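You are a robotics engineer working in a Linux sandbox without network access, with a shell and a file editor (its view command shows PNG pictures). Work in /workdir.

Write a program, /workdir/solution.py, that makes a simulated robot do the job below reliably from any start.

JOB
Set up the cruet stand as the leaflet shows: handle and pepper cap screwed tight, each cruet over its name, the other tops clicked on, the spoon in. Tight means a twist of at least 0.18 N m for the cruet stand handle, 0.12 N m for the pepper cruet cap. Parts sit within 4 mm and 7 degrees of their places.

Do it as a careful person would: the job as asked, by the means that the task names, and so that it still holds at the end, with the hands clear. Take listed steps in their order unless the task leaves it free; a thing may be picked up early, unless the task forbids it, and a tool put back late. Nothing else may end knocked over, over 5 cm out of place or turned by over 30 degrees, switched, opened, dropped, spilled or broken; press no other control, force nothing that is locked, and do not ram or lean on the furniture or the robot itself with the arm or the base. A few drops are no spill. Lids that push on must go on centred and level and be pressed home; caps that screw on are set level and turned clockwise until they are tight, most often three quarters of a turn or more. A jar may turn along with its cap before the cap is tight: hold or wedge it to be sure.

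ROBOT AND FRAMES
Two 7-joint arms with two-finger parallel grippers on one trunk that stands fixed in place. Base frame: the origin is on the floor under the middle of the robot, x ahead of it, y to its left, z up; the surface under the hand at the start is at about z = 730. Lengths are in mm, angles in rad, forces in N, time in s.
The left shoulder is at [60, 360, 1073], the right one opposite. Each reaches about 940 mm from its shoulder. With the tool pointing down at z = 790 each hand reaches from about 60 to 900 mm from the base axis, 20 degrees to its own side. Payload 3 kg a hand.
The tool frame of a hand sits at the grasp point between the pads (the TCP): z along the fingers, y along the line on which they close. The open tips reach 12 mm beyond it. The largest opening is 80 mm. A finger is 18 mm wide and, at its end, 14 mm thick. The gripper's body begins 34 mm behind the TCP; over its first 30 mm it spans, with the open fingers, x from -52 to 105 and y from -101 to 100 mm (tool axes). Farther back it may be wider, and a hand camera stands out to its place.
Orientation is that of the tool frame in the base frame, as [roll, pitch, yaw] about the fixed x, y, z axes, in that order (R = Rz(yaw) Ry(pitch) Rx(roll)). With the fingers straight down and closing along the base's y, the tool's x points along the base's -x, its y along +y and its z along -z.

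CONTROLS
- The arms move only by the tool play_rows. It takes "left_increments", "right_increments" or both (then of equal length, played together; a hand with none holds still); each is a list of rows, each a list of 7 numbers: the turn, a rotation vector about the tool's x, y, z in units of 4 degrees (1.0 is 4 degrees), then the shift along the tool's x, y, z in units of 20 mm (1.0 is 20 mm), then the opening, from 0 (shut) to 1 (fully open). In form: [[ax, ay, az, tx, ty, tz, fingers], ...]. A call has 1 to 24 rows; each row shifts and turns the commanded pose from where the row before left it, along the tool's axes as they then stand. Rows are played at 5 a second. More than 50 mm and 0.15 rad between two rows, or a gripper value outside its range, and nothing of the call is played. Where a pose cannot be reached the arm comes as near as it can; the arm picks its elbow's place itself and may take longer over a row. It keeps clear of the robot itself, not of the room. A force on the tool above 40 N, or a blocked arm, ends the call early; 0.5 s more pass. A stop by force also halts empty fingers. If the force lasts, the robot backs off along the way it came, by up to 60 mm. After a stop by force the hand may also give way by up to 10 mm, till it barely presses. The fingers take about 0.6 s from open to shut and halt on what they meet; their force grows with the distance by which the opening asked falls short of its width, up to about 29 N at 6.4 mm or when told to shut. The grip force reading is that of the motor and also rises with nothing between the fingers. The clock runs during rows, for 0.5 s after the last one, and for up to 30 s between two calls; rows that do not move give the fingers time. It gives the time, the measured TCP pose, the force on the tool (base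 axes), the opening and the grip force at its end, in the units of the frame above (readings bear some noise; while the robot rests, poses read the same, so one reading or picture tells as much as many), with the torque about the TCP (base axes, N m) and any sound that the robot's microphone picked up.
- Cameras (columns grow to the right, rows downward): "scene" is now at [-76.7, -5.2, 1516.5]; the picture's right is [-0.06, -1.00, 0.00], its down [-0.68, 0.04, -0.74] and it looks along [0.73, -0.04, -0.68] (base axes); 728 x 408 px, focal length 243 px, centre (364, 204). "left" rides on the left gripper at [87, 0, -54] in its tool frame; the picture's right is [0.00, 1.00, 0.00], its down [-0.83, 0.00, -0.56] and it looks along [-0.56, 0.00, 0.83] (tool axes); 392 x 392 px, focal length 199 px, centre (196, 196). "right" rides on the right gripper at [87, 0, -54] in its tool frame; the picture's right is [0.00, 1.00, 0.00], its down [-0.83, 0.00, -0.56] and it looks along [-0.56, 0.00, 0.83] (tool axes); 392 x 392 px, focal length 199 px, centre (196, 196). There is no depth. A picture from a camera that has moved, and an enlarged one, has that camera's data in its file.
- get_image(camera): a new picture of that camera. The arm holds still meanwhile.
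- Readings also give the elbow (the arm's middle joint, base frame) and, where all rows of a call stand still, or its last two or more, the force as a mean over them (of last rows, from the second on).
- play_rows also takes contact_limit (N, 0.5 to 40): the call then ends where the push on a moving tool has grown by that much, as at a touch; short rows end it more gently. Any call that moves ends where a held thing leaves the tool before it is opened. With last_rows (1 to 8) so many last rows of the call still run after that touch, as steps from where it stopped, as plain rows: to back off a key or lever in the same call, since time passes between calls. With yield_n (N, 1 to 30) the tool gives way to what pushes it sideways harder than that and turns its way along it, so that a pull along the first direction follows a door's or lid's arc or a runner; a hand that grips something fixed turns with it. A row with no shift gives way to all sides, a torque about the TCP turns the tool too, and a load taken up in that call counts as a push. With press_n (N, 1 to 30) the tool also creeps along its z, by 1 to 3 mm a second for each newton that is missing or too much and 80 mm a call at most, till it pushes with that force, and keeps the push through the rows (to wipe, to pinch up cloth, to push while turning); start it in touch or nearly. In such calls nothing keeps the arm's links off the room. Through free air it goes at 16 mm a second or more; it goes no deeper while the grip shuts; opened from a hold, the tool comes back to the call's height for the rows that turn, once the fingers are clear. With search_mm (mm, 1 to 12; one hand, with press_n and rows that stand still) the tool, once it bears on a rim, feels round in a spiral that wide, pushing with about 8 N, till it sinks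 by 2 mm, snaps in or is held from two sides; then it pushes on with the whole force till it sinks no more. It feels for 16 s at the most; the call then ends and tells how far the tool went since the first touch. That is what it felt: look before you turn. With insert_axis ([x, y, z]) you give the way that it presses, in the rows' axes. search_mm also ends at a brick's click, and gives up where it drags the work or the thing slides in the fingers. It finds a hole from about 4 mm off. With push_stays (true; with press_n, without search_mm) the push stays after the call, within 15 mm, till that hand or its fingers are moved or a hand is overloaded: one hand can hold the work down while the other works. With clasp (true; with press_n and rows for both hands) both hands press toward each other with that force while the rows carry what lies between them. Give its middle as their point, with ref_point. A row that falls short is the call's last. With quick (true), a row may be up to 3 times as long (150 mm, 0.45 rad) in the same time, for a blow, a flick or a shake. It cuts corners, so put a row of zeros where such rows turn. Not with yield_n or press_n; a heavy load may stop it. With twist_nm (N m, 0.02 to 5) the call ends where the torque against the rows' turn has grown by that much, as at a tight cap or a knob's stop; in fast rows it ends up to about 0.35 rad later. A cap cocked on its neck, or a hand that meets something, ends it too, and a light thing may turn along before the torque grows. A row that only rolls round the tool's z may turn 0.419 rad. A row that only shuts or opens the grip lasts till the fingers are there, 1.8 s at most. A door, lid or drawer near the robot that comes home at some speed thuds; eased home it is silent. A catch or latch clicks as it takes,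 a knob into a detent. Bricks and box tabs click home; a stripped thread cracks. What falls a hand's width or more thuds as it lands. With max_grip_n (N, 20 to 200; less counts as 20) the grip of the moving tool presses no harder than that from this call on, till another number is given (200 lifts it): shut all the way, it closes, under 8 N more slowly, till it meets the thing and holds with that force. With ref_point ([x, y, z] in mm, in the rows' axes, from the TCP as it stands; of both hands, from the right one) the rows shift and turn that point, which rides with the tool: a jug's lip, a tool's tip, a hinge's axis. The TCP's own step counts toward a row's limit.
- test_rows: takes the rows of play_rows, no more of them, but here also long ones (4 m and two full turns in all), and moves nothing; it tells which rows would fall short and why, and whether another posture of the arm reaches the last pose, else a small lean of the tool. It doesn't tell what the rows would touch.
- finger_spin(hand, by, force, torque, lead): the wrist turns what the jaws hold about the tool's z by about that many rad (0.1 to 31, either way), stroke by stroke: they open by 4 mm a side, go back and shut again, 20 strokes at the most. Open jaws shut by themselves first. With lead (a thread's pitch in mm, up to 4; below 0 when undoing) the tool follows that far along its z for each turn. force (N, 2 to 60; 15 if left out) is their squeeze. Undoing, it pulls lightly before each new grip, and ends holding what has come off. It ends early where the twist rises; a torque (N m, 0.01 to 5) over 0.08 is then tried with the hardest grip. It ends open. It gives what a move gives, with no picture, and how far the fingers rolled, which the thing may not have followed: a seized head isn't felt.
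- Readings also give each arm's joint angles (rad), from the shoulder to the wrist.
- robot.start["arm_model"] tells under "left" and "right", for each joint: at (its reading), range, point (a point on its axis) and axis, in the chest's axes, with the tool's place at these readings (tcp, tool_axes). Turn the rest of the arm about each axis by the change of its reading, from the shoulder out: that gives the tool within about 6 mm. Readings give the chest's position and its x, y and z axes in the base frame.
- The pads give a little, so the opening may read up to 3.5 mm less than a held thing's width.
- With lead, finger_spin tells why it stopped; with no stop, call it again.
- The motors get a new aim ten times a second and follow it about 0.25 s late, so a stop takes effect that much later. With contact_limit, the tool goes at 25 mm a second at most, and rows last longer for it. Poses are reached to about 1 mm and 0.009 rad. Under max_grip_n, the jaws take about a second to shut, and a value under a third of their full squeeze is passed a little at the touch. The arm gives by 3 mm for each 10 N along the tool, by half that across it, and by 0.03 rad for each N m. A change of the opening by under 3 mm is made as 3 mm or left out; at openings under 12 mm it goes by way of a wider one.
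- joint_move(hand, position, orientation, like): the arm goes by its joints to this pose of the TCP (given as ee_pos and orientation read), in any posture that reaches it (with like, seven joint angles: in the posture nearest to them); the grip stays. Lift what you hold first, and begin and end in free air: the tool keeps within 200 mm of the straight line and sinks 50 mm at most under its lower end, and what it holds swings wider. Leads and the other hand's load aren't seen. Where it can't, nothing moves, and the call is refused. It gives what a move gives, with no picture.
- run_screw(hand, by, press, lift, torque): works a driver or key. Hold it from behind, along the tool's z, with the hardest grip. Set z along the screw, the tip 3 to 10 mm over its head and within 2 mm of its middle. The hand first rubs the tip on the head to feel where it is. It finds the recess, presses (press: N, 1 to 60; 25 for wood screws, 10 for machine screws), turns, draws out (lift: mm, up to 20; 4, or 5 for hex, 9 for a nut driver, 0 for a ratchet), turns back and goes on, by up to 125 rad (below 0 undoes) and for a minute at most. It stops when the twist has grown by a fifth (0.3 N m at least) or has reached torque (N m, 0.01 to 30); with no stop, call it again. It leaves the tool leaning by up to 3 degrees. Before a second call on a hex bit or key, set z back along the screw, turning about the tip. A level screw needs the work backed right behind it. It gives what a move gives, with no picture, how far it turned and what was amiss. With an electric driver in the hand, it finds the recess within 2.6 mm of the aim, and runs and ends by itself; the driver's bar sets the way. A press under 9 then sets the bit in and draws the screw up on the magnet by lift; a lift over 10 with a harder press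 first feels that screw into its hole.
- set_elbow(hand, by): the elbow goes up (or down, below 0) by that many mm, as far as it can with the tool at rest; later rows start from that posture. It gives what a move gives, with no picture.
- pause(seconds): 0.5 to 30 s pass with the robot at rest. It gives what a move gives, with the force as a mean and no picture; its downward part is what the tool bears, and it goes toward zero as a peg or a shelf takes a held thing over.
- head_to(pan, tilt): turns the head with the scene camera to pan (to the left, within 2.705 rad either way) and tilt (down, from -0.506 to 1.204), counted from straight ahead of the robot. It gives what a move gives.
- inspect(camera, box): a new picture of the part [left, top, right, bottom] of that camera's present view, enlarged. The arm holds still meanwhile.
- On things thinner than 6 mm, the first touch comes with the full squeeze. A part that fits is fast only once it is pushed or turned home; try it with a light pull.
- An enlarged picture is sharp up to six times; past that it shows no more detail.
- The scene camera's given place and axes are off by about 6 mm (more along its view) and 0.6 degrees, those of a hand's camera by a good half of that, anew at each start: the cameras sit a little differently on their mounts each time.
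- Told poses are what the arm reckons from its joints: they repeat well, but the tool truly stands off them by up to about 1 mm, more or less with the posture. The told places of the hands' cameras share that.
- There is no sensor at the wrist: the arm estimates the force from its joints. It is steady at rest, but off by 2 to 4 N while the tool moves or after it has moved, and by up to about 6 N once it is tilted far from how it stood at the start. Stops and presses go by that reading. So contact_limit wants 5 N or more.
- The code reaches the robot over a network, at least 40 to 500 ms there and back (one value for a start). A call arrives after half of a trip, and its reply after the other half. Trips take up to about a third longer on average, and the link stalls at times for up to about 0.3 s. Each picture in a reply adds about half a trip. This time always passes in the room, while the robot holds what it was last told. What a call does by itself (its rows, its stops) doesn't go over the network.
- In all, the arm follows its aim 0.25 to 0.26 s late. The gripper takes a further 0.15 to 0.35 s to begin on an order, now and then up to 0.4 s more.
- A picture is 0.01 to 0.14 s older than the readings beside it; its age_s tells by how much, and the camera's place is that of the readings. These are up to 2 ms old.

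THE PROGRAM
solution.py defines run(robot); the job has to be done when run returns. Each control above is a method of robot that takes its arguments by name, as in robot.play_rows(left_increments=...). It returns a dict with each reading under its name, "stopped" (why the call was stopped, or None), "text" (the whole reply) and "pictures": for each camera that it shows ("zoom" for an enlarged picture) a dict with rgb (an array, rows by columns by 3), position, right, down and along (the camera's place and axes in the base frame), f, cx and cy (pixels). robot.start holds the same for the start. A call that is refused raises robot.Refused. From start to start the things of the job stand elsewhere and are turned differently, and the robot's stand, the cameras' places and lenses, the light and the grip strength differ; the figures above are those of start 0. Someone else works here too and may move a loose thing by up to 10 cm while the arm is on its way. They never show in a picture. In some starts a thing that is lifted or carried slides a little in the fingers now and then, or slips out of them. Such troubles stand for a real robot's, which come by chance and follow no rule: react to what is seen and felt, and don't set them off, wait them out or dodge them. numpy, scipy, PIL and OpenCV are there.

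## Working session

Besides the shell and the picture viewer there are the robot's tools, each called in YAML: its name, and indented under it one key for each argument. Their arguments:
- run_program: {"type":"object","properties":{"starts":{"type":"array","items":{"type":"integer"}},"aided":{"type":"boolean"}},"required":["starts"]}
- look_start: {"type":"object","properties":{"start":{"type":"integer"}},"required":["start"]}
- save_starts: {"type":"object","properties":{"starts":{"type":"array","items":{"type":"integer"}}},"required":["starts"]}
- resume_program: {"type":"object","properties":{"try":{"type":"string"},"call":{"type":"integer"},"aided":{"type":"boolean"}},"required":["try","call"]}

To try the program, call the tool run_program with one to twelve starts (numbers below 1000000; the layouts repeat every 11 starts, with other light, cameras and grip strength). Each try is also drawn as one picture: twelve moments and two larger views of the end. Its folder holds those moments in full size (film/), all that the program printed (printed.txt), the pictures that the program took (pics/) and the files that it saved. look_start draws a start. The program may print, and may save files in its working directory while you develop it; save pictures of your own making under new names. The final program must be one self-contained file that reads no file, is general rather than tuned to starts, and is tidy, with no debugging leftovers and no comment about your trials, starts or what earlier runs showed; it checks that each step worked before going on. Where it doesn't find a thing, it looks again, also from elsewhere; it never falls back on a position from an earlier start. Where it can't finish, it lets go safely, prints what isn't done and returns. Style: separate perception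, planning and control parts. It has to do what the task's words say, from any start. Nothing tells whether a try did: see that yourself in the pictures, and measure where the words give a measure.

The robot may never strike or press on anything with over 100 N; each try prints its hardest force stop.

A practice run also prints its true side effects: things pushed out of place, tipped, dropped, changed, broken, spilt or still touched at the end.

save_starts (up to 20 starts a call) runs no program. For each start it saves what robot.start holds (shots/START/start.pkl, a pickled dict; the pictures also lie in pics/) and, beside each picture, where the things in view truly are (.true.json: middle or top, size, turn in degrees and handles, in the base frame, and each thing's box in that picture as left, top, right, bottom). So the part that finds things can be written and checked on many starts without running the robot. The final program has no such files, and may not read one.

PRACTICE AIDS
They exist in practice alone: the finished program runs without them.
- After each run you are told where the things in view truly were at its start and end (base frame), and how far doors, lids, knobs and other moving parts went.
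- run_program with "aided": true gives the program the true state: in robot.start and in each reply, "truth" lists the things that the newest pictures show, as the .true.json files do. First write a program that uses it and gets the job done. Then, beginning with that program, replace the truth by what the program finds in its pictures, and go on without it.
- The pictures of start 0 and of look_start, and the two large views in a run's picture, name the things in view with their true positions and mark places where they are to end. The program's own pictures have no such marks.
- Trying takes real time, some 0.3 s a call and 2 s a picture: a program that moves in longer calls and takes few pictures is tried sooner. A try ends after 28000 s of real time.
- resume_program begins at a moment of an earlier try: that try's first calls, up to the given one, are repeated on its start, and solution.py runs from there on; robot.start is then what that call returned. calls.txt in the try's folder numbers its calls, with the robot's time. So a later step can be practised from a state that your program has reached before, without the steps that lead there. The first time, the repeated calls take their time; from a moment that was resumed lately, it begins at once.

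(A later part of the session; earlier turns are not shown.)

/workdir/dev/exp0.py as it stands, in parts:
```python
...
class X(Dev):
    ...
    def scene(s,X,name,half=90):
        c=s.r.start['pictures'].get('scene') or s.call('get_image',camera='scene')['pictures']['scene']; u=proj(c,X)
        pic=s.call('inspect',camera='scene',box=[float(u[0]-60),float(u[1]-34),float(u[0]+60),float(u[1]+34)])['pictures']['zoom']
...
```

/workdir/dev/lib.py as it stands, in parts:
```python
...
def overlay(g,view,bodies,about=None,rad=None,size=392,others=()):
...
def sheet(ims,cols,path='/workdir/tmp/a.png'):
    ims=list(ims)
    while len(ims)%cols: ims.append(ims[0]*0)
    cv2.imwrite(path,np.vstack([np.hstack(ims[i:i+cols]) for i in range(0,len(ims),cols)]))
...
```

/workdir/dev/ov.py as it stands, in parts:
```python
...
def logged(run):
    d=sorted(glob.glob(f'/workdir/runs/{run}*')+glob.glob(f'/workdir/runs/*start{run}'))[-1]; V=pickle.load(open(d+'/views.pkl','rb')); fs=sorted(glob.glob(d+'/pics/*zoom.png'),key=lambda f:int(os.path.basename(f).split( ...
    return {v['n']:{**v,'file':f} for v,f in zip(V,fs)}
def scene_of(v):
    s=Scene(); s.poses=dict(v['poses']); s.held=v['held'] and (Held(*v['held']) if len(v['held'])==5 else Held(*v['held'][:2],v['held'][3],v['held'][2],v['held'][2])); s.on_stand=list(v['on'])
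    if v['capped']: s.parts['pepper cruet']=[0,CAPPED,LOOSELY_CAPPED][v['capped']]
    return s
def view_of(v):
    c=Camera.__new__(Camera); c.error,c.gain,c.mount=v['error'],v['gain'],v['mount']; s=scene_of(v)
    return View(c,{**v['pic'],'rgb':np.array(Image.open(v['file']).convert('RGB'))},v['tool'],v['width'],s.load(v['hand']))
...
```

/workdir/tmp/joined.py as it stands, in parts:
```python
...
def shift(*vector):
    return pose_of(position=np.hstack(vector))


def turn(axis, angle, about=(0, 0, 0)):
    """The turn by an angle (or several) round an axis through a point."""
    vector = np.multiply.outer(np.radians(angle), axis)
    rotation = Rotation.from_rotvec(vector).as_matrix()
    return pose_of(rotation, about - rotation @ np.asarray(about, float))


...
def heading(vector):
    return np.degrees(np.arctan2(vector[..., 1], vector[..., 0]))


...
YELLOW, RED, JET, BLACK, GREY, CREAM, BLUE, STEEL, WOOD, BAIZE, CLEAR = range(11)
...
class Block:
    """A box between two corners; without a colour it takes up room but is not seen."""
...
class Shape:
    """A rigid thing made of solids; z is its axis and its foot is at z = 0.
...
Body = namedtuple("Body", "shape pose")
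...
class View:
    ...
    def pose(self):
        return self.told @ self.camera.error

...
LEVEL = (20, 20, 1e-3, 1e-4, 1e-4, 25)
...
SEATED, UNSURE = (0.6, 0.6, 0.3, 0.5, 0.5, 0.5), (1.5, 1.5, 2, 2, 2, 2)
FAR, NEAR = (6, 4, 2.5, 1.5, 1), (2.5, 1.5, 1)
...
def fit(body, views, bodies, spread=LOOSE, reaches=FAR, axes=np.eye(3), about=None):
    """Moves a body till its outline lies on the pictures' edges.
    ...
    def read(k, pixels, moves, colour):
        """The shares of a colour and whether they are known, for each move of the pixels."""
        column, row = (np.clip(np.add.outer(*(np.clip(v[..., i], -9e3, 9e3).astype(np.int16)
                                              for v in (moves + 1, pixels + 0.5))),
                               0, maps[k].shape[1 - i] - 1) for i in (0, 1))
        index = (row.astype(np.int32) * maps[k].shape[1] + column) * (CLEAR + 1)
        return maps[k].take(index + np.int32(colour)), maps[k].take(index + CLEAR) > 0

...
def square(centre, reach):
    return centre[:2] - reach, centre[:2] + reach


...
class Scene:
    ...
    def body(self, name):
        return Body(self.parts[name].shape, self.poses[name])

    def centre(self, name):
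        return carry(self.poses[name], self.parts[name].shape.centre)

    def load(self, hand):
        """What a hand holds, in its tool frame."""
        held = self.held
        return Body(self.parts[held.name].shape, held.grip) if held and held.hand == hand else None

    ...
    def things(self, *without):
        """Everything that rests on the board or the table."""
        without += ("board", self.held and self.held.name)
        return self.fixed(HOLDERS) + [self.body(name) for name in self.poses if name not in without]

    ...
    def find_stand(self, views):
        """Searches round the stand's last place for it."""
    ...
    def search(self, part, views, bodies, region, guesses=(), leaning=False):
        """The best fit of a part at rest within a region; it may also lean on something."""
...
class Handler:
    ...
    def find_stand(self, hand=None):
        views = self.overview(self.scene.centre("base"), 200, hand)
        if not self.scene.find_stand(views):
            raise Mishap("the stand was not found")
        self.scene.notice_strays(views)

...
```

run_program:
  starts: [121,122,123,124,125,127]
  aided: true

```text
start 121: the program ran to its end; ended at 2131 s after 1118 calls; force stops 0; side effects: none; picture: runs/037_start121/film.png
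truly, at the start (base frame, mm): cruet stand base middle [741.0, -47.0, 782.0], turned -91.0 degrees; cruet ring frame middle [839.0, -381.0, 752.0], turned 88.0 degrees; oil cruet middle [793.0, 218.0, 784.0], turned -1.0 degrees; vinegar cruet middle [622.0, 205.0, 784.0], turned -77.0 degrees; pepper cruet middle [873.0, 84.0, 777.0], turned 131.0 degrees; mustard cruet middle [870.0, -26.0, 774.0], turned 7.0 degrees; mustard spoon middle [851.0, -253.0, 751.0], turned -92.0 degrees; cruet stand handle middle [665.0, -277.0, 749.0], turned 36.0 degrees; oil stopper middle [705.0, 306.0, 752.0], turned 164.0 degrees; vinegar stopper middle [765.0, 67.0, 752.0], turned -2.0 degrees; pepper cruet cap middle [753.0, -216.0, 755.0], turned 173.0 degrees; mustard cruet lid middle [603.0, -395.0, 750.0], turned -141.0 degrees; green baize board middle [741.0, -47.0, 758.0], turned -91.0 degrees
truly, at the end (base frame, mm): cruet stand base middle [742.0, -47.0, 782.0], turned -92.0 degrees; cruet ring frame middle [743.0, -47.0, 797.0], turned 87.0 degrees; oil cruet middle [771.0, -19.0, 798.0], turned -17.0 degrees; vinegar cruet middle [713.0, -73.0, 798.0], turned -156.0 degrees; pepper cruet middle [770.0, -76.0, 791.0], turned -71.0 degrees; mustard cruet middle [716.0, -16.0, 788.0], turned 45.0 degrees; mustard spoon middle [715.0, -16.0, 822.0], turned 64.0 degrees; cruet stand handle middle [742.0, -47.0, 866.0], turned 100.0 degrees; oil stopper middle [771.0, -19.0, 847.0], turned 80.0 degrees; vinegar stopper middle [713.0, -73.0, 850.0], turned -130.0 degrees; pepper cruet cap middle [770.0, -76.0, 829.0], turned 178.0 degrees; mustard cruet lid middle [716.0, -16.0, 822.0], turned -128.0 degrees
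frame short 1.8
handle short 0.3
handle 0.36 -0.32555269338081416
pepper cap short -0.3
cap 0.58
oil cruet short -0.4
While trying to mount the vinegar cruet: the right arm found no way by its joints.
vinegar cruet short -0.0
pepper cruet short 1.1
While trying to mount the mustard cruet: the mustard cruet is no longer where it was.
mustard cruet short 1.1
oil stopper short 2.1
vinegar stopper short 2.6
mustard lid short 0.9
spoon short 0.1

start 122: the program ran to its end; ended at 1842 s after 1021 calls; force stops 0; side effects: none; picture: runs/037_start122/film.png
truly, at the start (base frame, mm): cruet stand base middle [758.0, 14.0, 782.0], turned -87.0 degrees; cruet ring frame middle [876.0, -281.0, 752.0], turned -63.0 degrees; oil cruet middle [683.0, 438.0, 747.0], turned 9.0 degrees; vinegar cruet middle [754.0, 251.0, 784.0], turned 121.0 degrees; pepper cruet middle [878.0, -8.0, 777.0], turned -109.0 degrees; mustard cruet middle [886.0, 91.0, 774.0], turned 139.0 degrees; mustard spoon middle [766.0, -240.0, 751.0], turned -153.0 degrees; cruet stand handle middle [805.0, -170.0, 749.0], turned -13.0 degrees; oil stopper middle [630.0, 352.0, 752.0], turned 63.0 degrees; vinegar stopper middle [700.0, 136.0, 752.0], turned 90.0 degrees; pepper cruet cap middle [660.0, -314.0, 755.0], turned 96.0 degrees; mustard cruet lid middle [638.0, -153.0, 750.0], turned 84.0 degrees; green baize board middle [758.0, 14.0, 758.0], turned -87.0 degrees
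truly, at the end (base frame, mm): cruet stand base middle [758.0, 15.0, 782.0], turned -88.0 degrees; cruet ring frame middle [758.0, 15.0, 797.0], turned -89.0 degrees; oil cruet middle [784.0, 45.0, 798.0], turned 113.0 degrees; vinegar cruet middle [731.0, -15.0, 798.0], turned 106.0 degrees; pepper cruet middle [787.0, -11.0, 791.0], turned -78.0 degrees; mustard cruet middle [729.0, 42.0, 788.0], turned 123.0 degrees; mustard spoon middle [728.0, 41.0, 822.0], turned 71.0 degrees; cruet stand handle middle [758.0, 15.0, 866.0], turned 105.0 degrees; oil stopper middle [784.0, 45.0, 847.0], turned 103.0 degrees; vinegar stopper middle [731.0, -15.0, 850.0], turned -108.0 degrees; pepper cruet cap middle [787.0, -11.0, 829.0], turned 7.0 degrees; mustard cruet lid middle [729.0, 42.0, 822.0], turned 103.0 degrees
frame short 1.6
handle short 1.0
handle 0.35000000000000003 -0.315581315526245
pepper cap short -0.5
cap 0.24000000000000002
oil cruet short 2.3
vinegar cruet short 1.4
pepper cruet short 1.5
mustard cruet short 0.2
oil stopper short 2.2
vinegar stopper short 1.5
mustard lid short 0.8
spoon short -0.6

start 123: the program ran to its end; ended at 2263 s after 1302 calls; force stops 0; side effects: none; picture: runs/037_start123/film.png
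truly, at the start (base frame, mm): cruet stand base middle [725.0, 91.0, 782.0], turned -90.0 degrees; cruet ring frame middle [783.0, -241.0, 752.0], turned -143.0 degrees; oil cruet middle [844.0, 43.0, 784.0], turned 103.0 degrees; vinegar cruet middle [735.0, 331.0, 784.0], turned 99.0 degrees; pepper cruet middle [783.0, 421.0, 777.0], turned -152.0 degrees; mustard cruet middle [916.0, 256.0, 755.0], turned 85.0 degrees; mustard spoon middle [625.0, -69.0, 751.0], turned 53.0 degrees; cruet stand handle middle [677.0, -177.0, 749.0], turned 95.0 degrees; oil stopper middle [610.0, 251.0, 752.0], turned 103.0 degrees; vinegar stopper middle [767.0, 191.0, 752.0], turned 171.0 degrees; pepper cruet cap middle [698.0, -96.0, 755.0], turned -156.0 degrees; mustard cruet lid middle [882.0, -68.0, 746.0], turned -102.0 degrees; green baize board middle [725.0, 91.0, 758.0], turned -90.0 degrees
truly, at the end (base frame, mm): cruet stand base middle [726.0, 90.0, 782.0], turned -92.0 degrees; cruet ring frame middle [726.0, 90.0, 797.0], turned -93.0 degrees; oil cruet middle [755.0, 117.0, 798.0], turned -112.0 degrees; vinegar cruet middle [695.0, 63.0, 798.0], turned 66.0 degrees; pepper cruet middle [752.0, 61.0, 791.0], turned -158.0 degrees; mustard cruet middle [699.0, 120.0, 788.0], turned 46.0 degrees; mustard spoon middle [699.0, 120.0, 822.0], turned 17.0 degrees; cruet stand handle middle [726.0, 90.0, 866.0], turned 83.0 degrees; oil stopper middle [755.0, 117.0, 847.0], turned 83.0 degrees; vinegar stopper middle [695.0, 63.0, 850.0], turned -148.0 degrees; pepper cruet cap middle [752.0, 61.0, 829.0], turned 98.0 degrees; mustard cruet lid middle [699.0, 120.0, 822.0], turned -149.0 degrees
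frame short 17.6
frame short 2.6
handle short 12.0
handle short 2.2
While trying to tighten the handle: the right arm found no way.
handle -0.020000000000000004 779.6083765493134
handle 0.15000000000000002 -0.002573374396888539
handle 0.37999999999999995 -20.00257337439689
While trying to set the cap on: the pepper cruet is no longer where it was.
pepper cap short 3.2
cap 0.2
oil cruet short 35.1
oil cruet short 0.2
vinegar cruet short -0.8
pepper cruet short -0.5
mustard cruet short 37.3
mustard cruet short 39.3
mustard cruet short 39.3
mustard cruet short 38.0
mustard cruet short 36.3
mustard cruet short 37.0
mustard cruet short 38.9
mustard cruet short 38.1
mustard cruet short 39.0
mustard cruet short 39.0
mustard cruet short 37.1
mustard cruet short 1.7
oil stopper short 2.7
vinegar stopper short 0.7
mustard lid short -0.8
spoon short 0.0

start 124: the program ran to its end; ended at 2325 s after 1070 calls; force stops 0; side effects: none; picture: runs/037_start124/film.png
truly, at the start (base frame, mm): cruet stand base middle [745.0, 40.0, 782.0], turned -90.0 degrees; cruet ring frame middle [838.0, -301.0, 752.0], turned -107.0 degrees; oil cruet middle [763.0, 271.0, 784.0], turned 169.0 degrees; vinegar cruet middle [659.0, 330.0, 784.0], turned -105.0 degrees; pepper cruet middle [850.0, 394.0, 777.0], turned -144.0 degrees; mustard cruet middle [789.0, 341.0, 774.0], turned -179.0 degrees; mustard spoon middle [779.0, -145.0, 751.0], turned -63.0 degrees; cruet stand handle middle [901.0, -158.0, 745.0], turned 133.0 degrees; oil stopper middle [636.0, 104.0, 752.0], turned -135.0 degrees; vinegar stopper middle [701.0, 165.0, 752.0], turned -25.0 degrees; pepper cruet cap middle [719.0, -201.0, 755.0], turned 6.0 degrees; mustard cruet lid middle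 [718.0, -296.0, 750.0], turned 123.0 degrees; green baize board middle [745.0, 40.0, 758.0], turned -90.0 degrees
truly, at the end (base frame, mm): cruet stand base middle [746.0, 41.0, 782.0], turned -92.0 degrees; cruet ring frame middle [746.0, 41.0, 797.0], turned -93.0 degrees; oil cruet middle [776.0, 69.0, 798.0], turned 130.0 degrees; vinegar cruet middle [717.0, 13.0, 798.0], turned -147.0 degrees; pepper cruet middle [772.0, 12.0, 791.0], turned -122.0 degrees; mustard cruet middle [719.0, 70.0, 788.0], turned 151.0 degrees; mustard spoon middle [719.0, 70.0, 822.0], turned 81.0 degrees; cruet stand handle middle [746.0, 41.0, 866.0], turned 82.0 degrees; oil stopper middle [776.0, 69.0, 847.0], turned 76.0 degrees; vinegar stopper middle [717.0, 13.0, 850.0], turned 172.0 degrees; pepper cruet cap middle [772.0, 12.0, 829.0], turned -103.0 degrees; mustard cruet lid middle [719.0, 70.0, 822.0], turned -20.0 degrees
frame short 3.0
handle short -1.1
handle 0.11 -0.4338468491874039
handle 0.27 -20.433846849187404
pepper cap short 0.7
cap 0.51
oil cruet short 0.2
While trying to mount the vinegar cruet: the left hand lost what it held.
vinegar cruet short 1.3
pepper cruet short 0.2
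mustard cruet short 0.4
oil stopper short 0.7
vinegar stopper short 3.5
mustard lid short 0.6
spoon short -0.7

start 125: the program ran to its end; ended at 1954 s after 1013 calls; force stops 0; side effects: none; picture: runs/037_start125/film.png
truly, at the start (base frame, mm): cruet stand base middle [745.0, 40.0, 782.0], turned -90.0 degrees; cruet ring frame middle [816.0, -262.0, 752.0], turned 103.0 degrees; oil cruet middle [953.0, 232.0, 754.0], turned 96.0 degrees; vinegar cruet middle [682.0, 349.0, 784.0], turned 145.0 degrees; pepper cruet middle [780.0, 463.0, 749.0], turned -180.0 degrees; mustard cruet middle [797.0, 233.0, 774.0], turned 47.0 degrees; mustard spoon middle [621.0, -177.0, 751.0], turned 74.0 degrees; cruet stand handle middle [870.0, -158.0, 749.0], turned 50.0 degrees; oil stopper middle [622.0, 340.0, 752.0], turned 64.0 degrees; vinegar stopper middle [789.0, 175.0, 752.0], turned 51.0 degrees; pepper cruet cap middle [702.0, -302.0, 755.0], turned 164.0 degrees; mustard cruet lid middle [756.0, -146.0, 750.0], turned 144.0 degrees; green baize board middle [745.0, 40.0, 758.0], turned -90.0 degrees
truly, at the end (base frame, mm): cruet stand base middle [745.0, 39.0, 782.0], turned -92.0 degrees; cruet ring frame middle [744.0, 39.0, 797.0], turned 178.0 degrees; oil cruet middle [773.0, 67.0, 798.0], turned 48.0 degrees; vinegar cruet middle [715.0, 12.0, 798.0], turned 114.0 degrees; pepper cruet middle [771.0, 11.0, 791.0], turned -93.0 degrees; mustard cruet middle [717.0, 69.0, 788.0], turned 30.0 degrees; mustard spoon middle [717.0, 69.0, 822.0], turned 100.0 degrees; cruet stand handle middle [745.0, 39.0, 866.0], turned 102.0 degrees; oil stopper middle [773.0, 67.0, 847.0], turned 64.0 degrees; vinegar stopper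 middle [715.0, 12.0, 850.0], turned -130.0 degrees; pepper cruet cap middle [771.0, 11.0, 829.0], turned 102.0 degrees; mustard cruet lid middle [717.0, 69.0, 822.0], turned 67.0 degrees
frame short 2.6
handle short 1.4
handle 0.32999999999999996 -0.09425389071149937
pepper cap short 0.1
cap 0.5
oil cruet short 2.5
vinegar cruet short 1.0
pepper cruet short 0.9
mustard cruet short 1.4
oil stopper short 0.8
vinegar stopper short 1.9
mustard lid short 0.4
spoon short -0.6

start 127: the program ran to its end; ended at 2295 s after 1183 calls; force stops 0; side effects: none; picture: runs/037_start127/film.png
truly, at the start (base frame, mm): cruet stand base middle [745.0, 40.0, 782.0], turned -90.0 degrees; cruet ring frame middle [863.0, -224.0, 752.0], turned 160.0 degrees; oil cruet middle [796.0, 218.0, 784.0], turned -117.0 degrees; vinegar cruet middle [647.0, 344.0, 784.0], turned 23.0 degrees; pepper cruet middle [821.0, 473.0, 748.0], turned -3.0 degrees; mustard cruet middle [882.0, 240.0, 774.0], turned 25.0 degrees; mustard spoon middle [747.0, -134.0, 756.0], turned 143.0 degrees; cruet stand handle middle [761.0, -128.0, 749.0], turned 92.0 degrees; oil stopper middle [637.0, 178.0, 752.0], turned 84.0 degrees; vinegar stopper middle [715.0, 162.0, 752.0], turned 29.0 degrees; pepper cruet cap middle [715.0, -221.0, 755.0], turned 51.0 degrees; mustard cruet lid middle [624.0, -150.0, 750.0], turned -78.0 degrees; green baize board middle [745.0, 40.0, 758.0], turned -90.0 degrees
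truly, at the end (base frame, mm): cruet stand base middle [743.0, 40.0, 782.0], turned -93.0 degrees; cruet ring frame middle [743.0, 40.0, 797.0], turned 176.0 degrees; oil cruet middle [772.0, 67.0, 798.0], turned -130.0 degrees; vinegar cruet middle [713.0, 13.0, 798.0], turned -15.0 degrees; pepper cruet middle [770.0, 10.0, 791.0], turned 53.0 degrees; mustard cruet middle [717.0, 69.0, 788.0], turned -5.0 degrees; mustard spoon middle [717.0, 69.0, 822.0], turned 24.0 degrees; cruet stand handle middle [743.0, 40.0, 866.0], turned 93.0 degrees; oil stopper middle [772.0, 67.0, 847.0], turned 92.0 degrees; vinegar stopper middle [713.0, 13.0, 850.0], turned -116.0 degrees; pepper cruet cap middle [770.0, 10.0, 829.0], turned -21.0 degrees; mustard cruet lid middle [717.0, 69.0, 822.0], turned -65.0 degrees
frame short 2.5
handle short 11.5
handle short 11.2
handle short 11.4
handle short 11.4
handle short 11.5
handle short 11.2
handle short 11.7
handle short 11.2
handle short 0.2
handle 0.2 -0.6863417100141902
handle 0.44 -20.68634171001419
pepper cap short 0.9
While trying to tighten the cap: the right hand lost what it held.
cap 0.33999999999999997
oil cruet short 0.1
vinegar cruet short 0.8
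pepper cruet short 0.3
mustard cruet short 1.5
oil stopper short 9.6
oil stopper short 10.0
oil stopper short 9.7
oil stopper short 9.4
oil stopper short 1.0
vinegar stopper short 1.3
mustard lid short 0.7
spoon short -0.7
While trying to check the stand: a part has left its place.
While trying to mount the mustard cruet: no way was found to handle the mustard cruet.
While trying to mount the mustard cruet: no way was found to handle the mustard cruet.
While trying to mount the mustard cruet: no way was found to handle the mustard cruet.
While trying to mount the mustard cruet: no way was found to handle the mustard cruet.
Not done: mount the mustard cruet; check the stand
```

```bash
cd /workdir; export OMP_NUM_THREADS=1 OPENBLAS_NUM_THREADS=1; sed -n '/===== check the stand/,$p' runs/037_start127/log.txt | grep -vE "^    [0-9]+ (play_|joint)" | head -14 | cut -c1-200; cat > tmp/t37.py <<'E'
exec(open('dev/bench.py').read())
r='037_start127'; Lg=logged(r); L=open(f'runs/{r}/log.txt').read().split('===== check the stand')[1]
ks=[int(x) for x in re.findall(r'look (\d+)',L)[:2]]; s=scene_of(Lg[ks[0]]); V=[view_of(Lg[k]) for k in ks]; ims=[]
s.find_stand(V)
for name in s.on_stand[1:]:
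    seated = fit(s.body(name), V, s.things(name), UNSURE)
    found = s.search(s.parts[name], V, s.things(), square(s.centre(name), 250))
    print(name,'%.2f %.0f | %.2f %.0f'%(seated.support,seated.seen,found.support,found.seen), found.pose is not None and found.pose[:3,3])
    if name=='mustard cruet': ims+=[overlay(g,v,[Body(s.parts[name].shape,found.pose)],size=700) for v in V]
sheet(ims,2)
E
python tmp/t37.py
```

```text
===== check the stand () call 1072 [2078s]
find_stand [2078s]
    look 1076 pic 181
    look 1080 pic 182
   find_stand True err [0.1 0.2 0.3] t0/0 y-2/-93@0
   notice_strays ['base', 'frame', 'handle', 'oil cruet', 'vinegar cruet', 'pepper cruet', 'oil stopper', 'vinegar stopper', 'mustard lid', 'spoon']
!!!!! MISHAP a part has left its place
recover [2158s]
find_stand [2175s]
    look 1086 pic 183
    look 1090 pic 184
   find_stand True err [ 0.2 -0.   0.3] t0/0 y-2/-93@0
   notice_strays ['base', 'frame', 'handle', 'oil cruet', 'vinegar cruet', 'pepper cruet', 'oil stopper', 'vinegar stopper', 'mustard lid', 'spoon']
===== mount the mustard cruet () call 1090 [2247s]
frame 0.35 1410 | 0.13 2291 [948.54 186.94 730.29]
handle 0.43 548 | 0.38 436 [976.87  78.27 740.02]
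oil cruet 0.38 287 | 0.13 515 [781.48 143.14 761.38]
vinegar cruet 0.46 448 | 0.24 207 [ 512.96 -164.19  749.38]
pepper cruet 0.34 497 | 0.28 496 [976.36 139.87 749.38]
mustard cruet 0.40 75 | 0.51 306 [958.67 209.21 749.28]
oil stopper 0.73 216 | 0.10 183 [813.9  115.3  742.29]
vinegar stopper 0.57 227 | 0.20 235 [ 520.5  -174.77  741.26]
mustard lid 0.73 346 | 0.07 121 [712.58  92.39 758.04]
spoon 0.78 149 | 0.35 418 [952.22 141.76 742.64]
```

View /workdir/tmp/a.png

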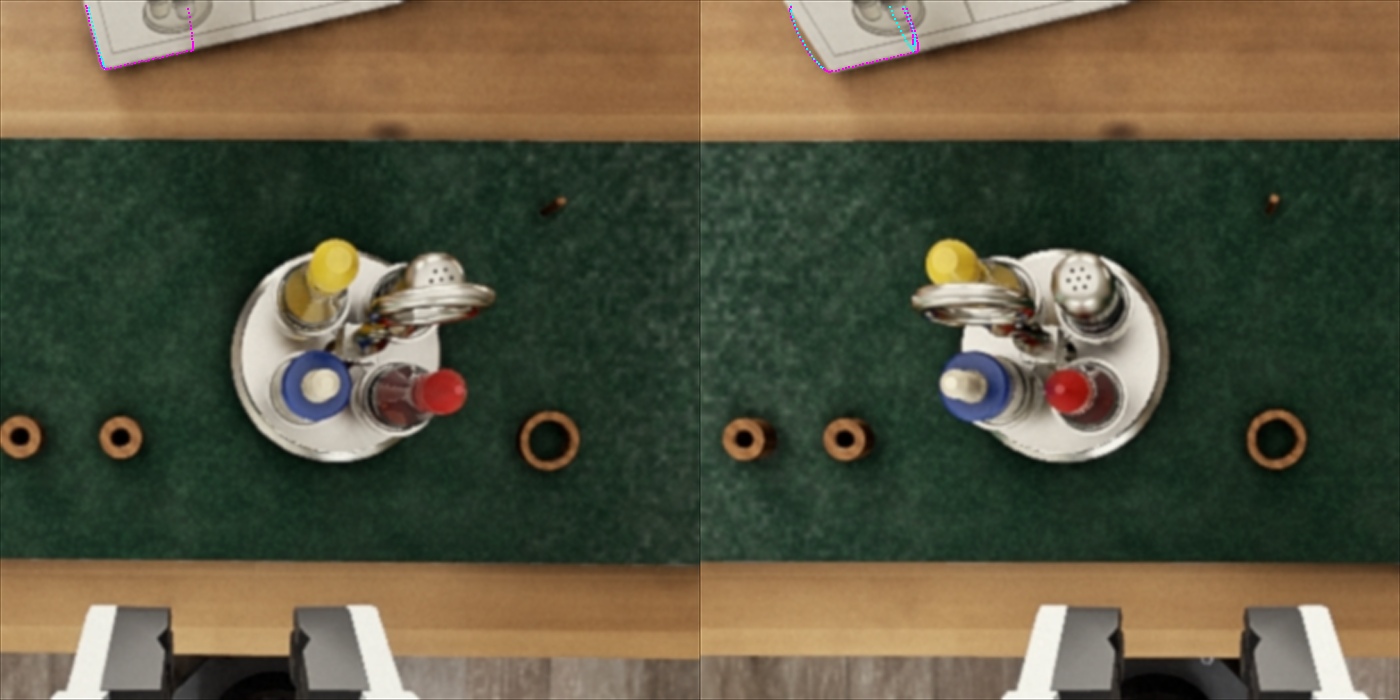

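```bash
cd /workdir; export OMP_NUM_THREADS=1 OPENBLAS_NUM_THREADS=1; cat > tmp/t38.py <<'E'
exec(open('dev/bench.py').read())
ims=[]
for r in ['037_start127','036_start116','037_start123','037_start125']:
    Lg=logged(r); ks=sorted(Lg); s=scene_of(Lg[ks[-1]]); print(r,s.poses['leaflet'][:3,3],heading(s.poses['leaflet'][:3,0]))
    for k in (ks[1],ks[3]):
        v=view_of({**Lg[k]}); ims.append(overlay(g,v,[s.body('leaflet')],size=440))
sheet(ims,4)
E
python tmp/t38.py; python - <<'E'
import json,glob
for s in range(0,11):
    for f in sorted(glob.glob(f'shots/{s}/pics/*scene.true.json')):
        T=json.load(open(f)); T=T if isinstance(T,list) else T.get('things',T)
        print(s,[ (t['name'],t.get('centre') or t.get('middle'),t.get('yaw'),t.get('size')) for t in T if 'leaf' in t['name']])
E
```

```text
037_start127 [1141.33   35.09  730.29] 12.33258637452136
036_start116 [1088.9    23.47  730.16] 12.50780728404206
037_start123 [1047.57  172.48  730.36] 2.066918358960308
037_start125 [1135.71   80.28  729.5 ] -1.1263236461732824
0 []
1 []
2 []
3 []
4 []
5 []
6 []
7 []
8 []
9 []
10 []
```

View /workdir/tmp/a.png

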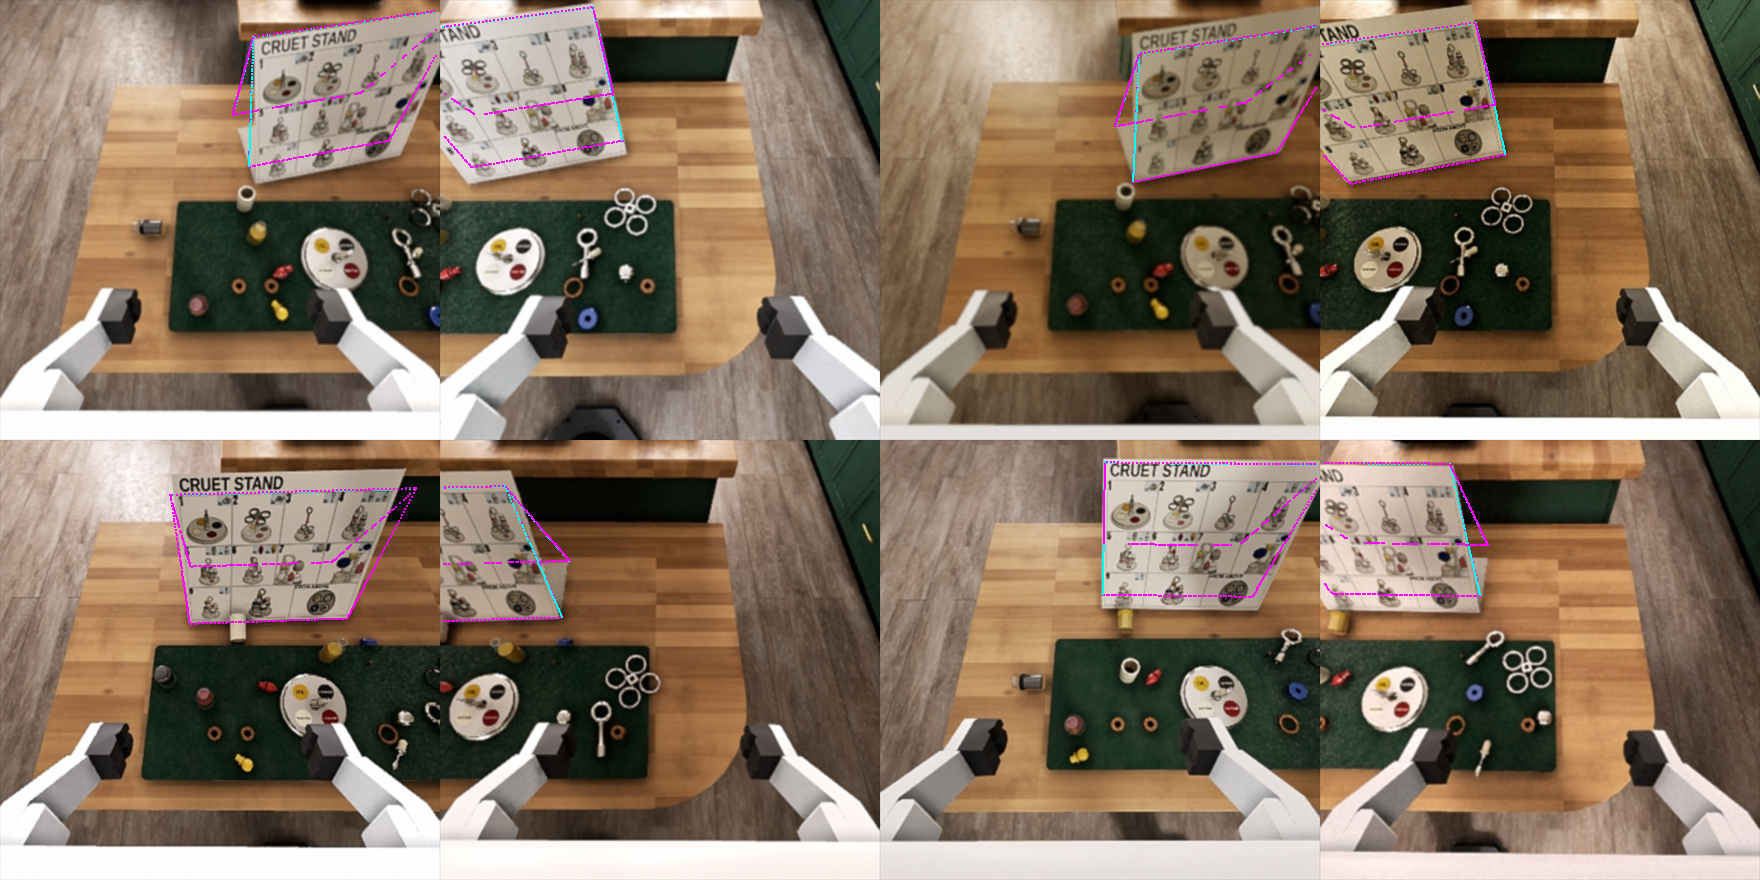

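```bash
cd /workdir; export OMP_NUM_THREADS=1 OPENBLAS_NUM_THREADS=1; cat > tmp/t39.py <<'E'
exec(open('dev/bench.py').read())
ims=[]
for r in ['037_start121','037_start127']:
    Lg=logged(r); ks=sorted(Lg); s=scene_of(Lg[ks[-1]])
    for k in (ks[1],ks[3]):
        late=[Lg[j] for j in ks if Lg[j]['hand']==Lg[k]['hand']][-1]
        v=view_of({**Lg[k],'error':late['error'],'gain':late['gain']}); ims.append(overlay(g,v,[s.body('leaflet')],size=784))
    print(r,s.poses['leaflet'][:3,3])
sheet(ims,2)
E
python tmp/t39.py
```

```text
037_start121 [1078.35  -14.38  730.86]
037_start127 [1141.33   35.09  730.29]
```

View /workdir/tmp/a.png

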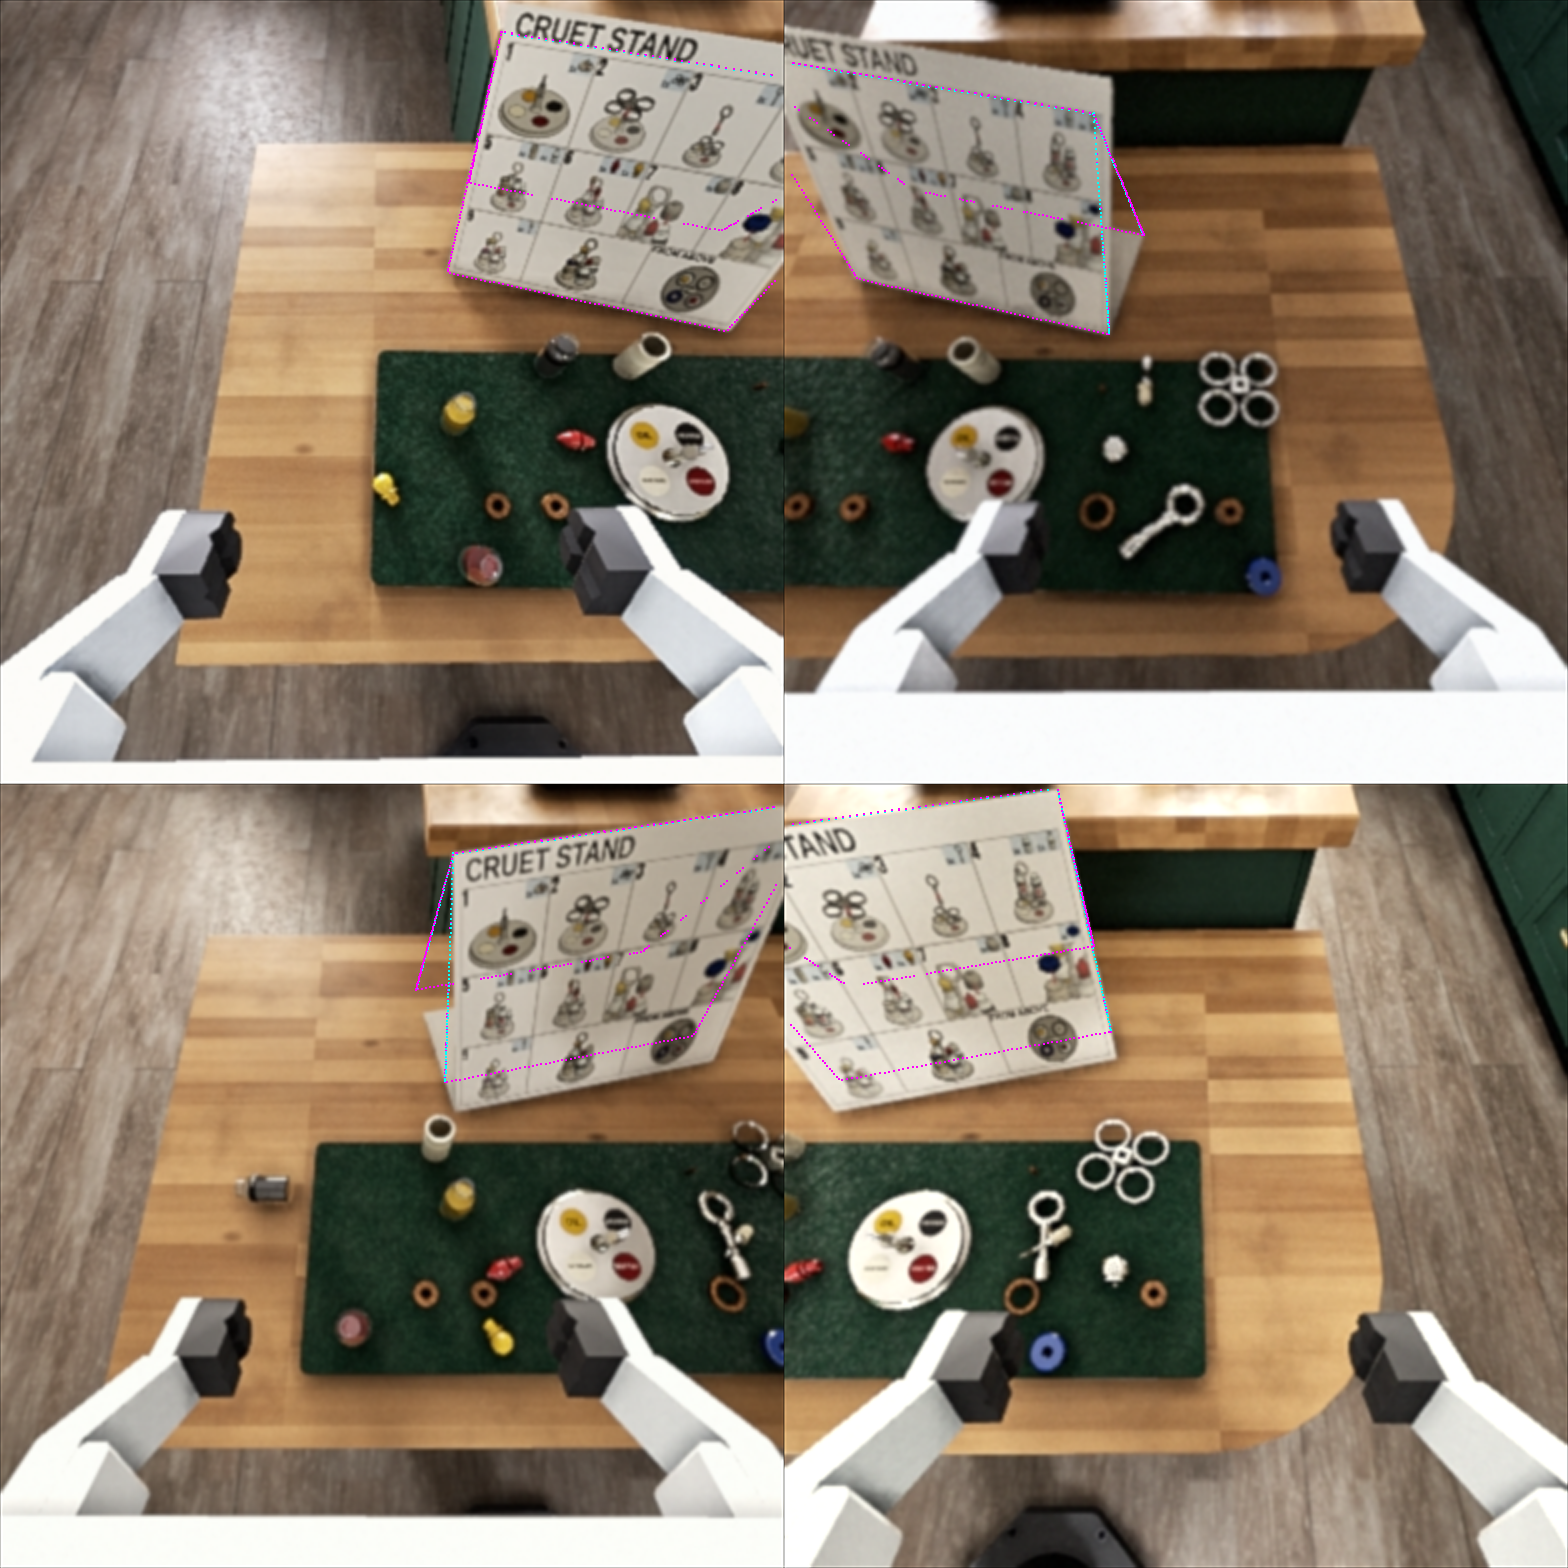

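```bash
cd /workdir; export OMP_NUM_THREADS=1 OPENBLAS_NUM_THREADS=1; cat > tmp/t40.py <<'E'
exec(open('dev/bench.py').read())
def views(r):
    Lg=logged(r); ks=sorted(Lg); s=scene_of(Lg[ks[-1]]); V=[]
    for k in ks[:4]:
        late=[Lg[j] for j in ks if Lg[j]['hand']==Lg[k]['hand']][-1]
        V.append(view_of({**Lg[k],'error':late['error'],'gain':late['gain']}))
    return s,V
def model(lean,length,width=420,foot=190):
    return Shape(Block((0,-width/2,0),(1,width/2,length),CREAM,shift(-96.5,0,0)@turn(Y,lean)),Block((-96.5,-width/2,0),(foot-96.5,width/2,1),CREAM))
if __name__=='sol' and len(sys.argv)<2:
  D=[views(r) for r in ('037_start121','036_start116','037_start123')]
  for lean in (16,20,24,28):
    out=[]
    for length in (300,310,320,330,340):
        M=model(lean,length); out.append(' '.join('%.2f'%fit(Body(M,s.poses['leaflet']),V,[],LEVEL,(10,)+FAR).support for s,V in D))
    print(lean,' | '.join(out),flush=True)
E
python tmp/t40.py
```

```text
16 0.56 0.57 0.50 | 0.58 0.59 0.54 | 0.59 0.60 0.50 | 0.58 0.60 0.50 | 0.58 0.61 0.49
20 0.56 0.58 0.50 | 0.60 0.61 0.54 | 0.57 0.58 0.49 | 0.58 0.60 0.48 | 0.58 0.61 0.49
24 0.59 0.59 0.53 | 0.60 0.61 0.52 | 0.58 0.59 0.50 | 0.59 0.61 0.49 | 0.60 0.62 0.52
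28 0.61 0.61 0.59 | 0.60 0.61 0.56 | 0.59 0.61 0.55 | 0.61 0.63 0.55 | 0.62 0.64 0.57
```

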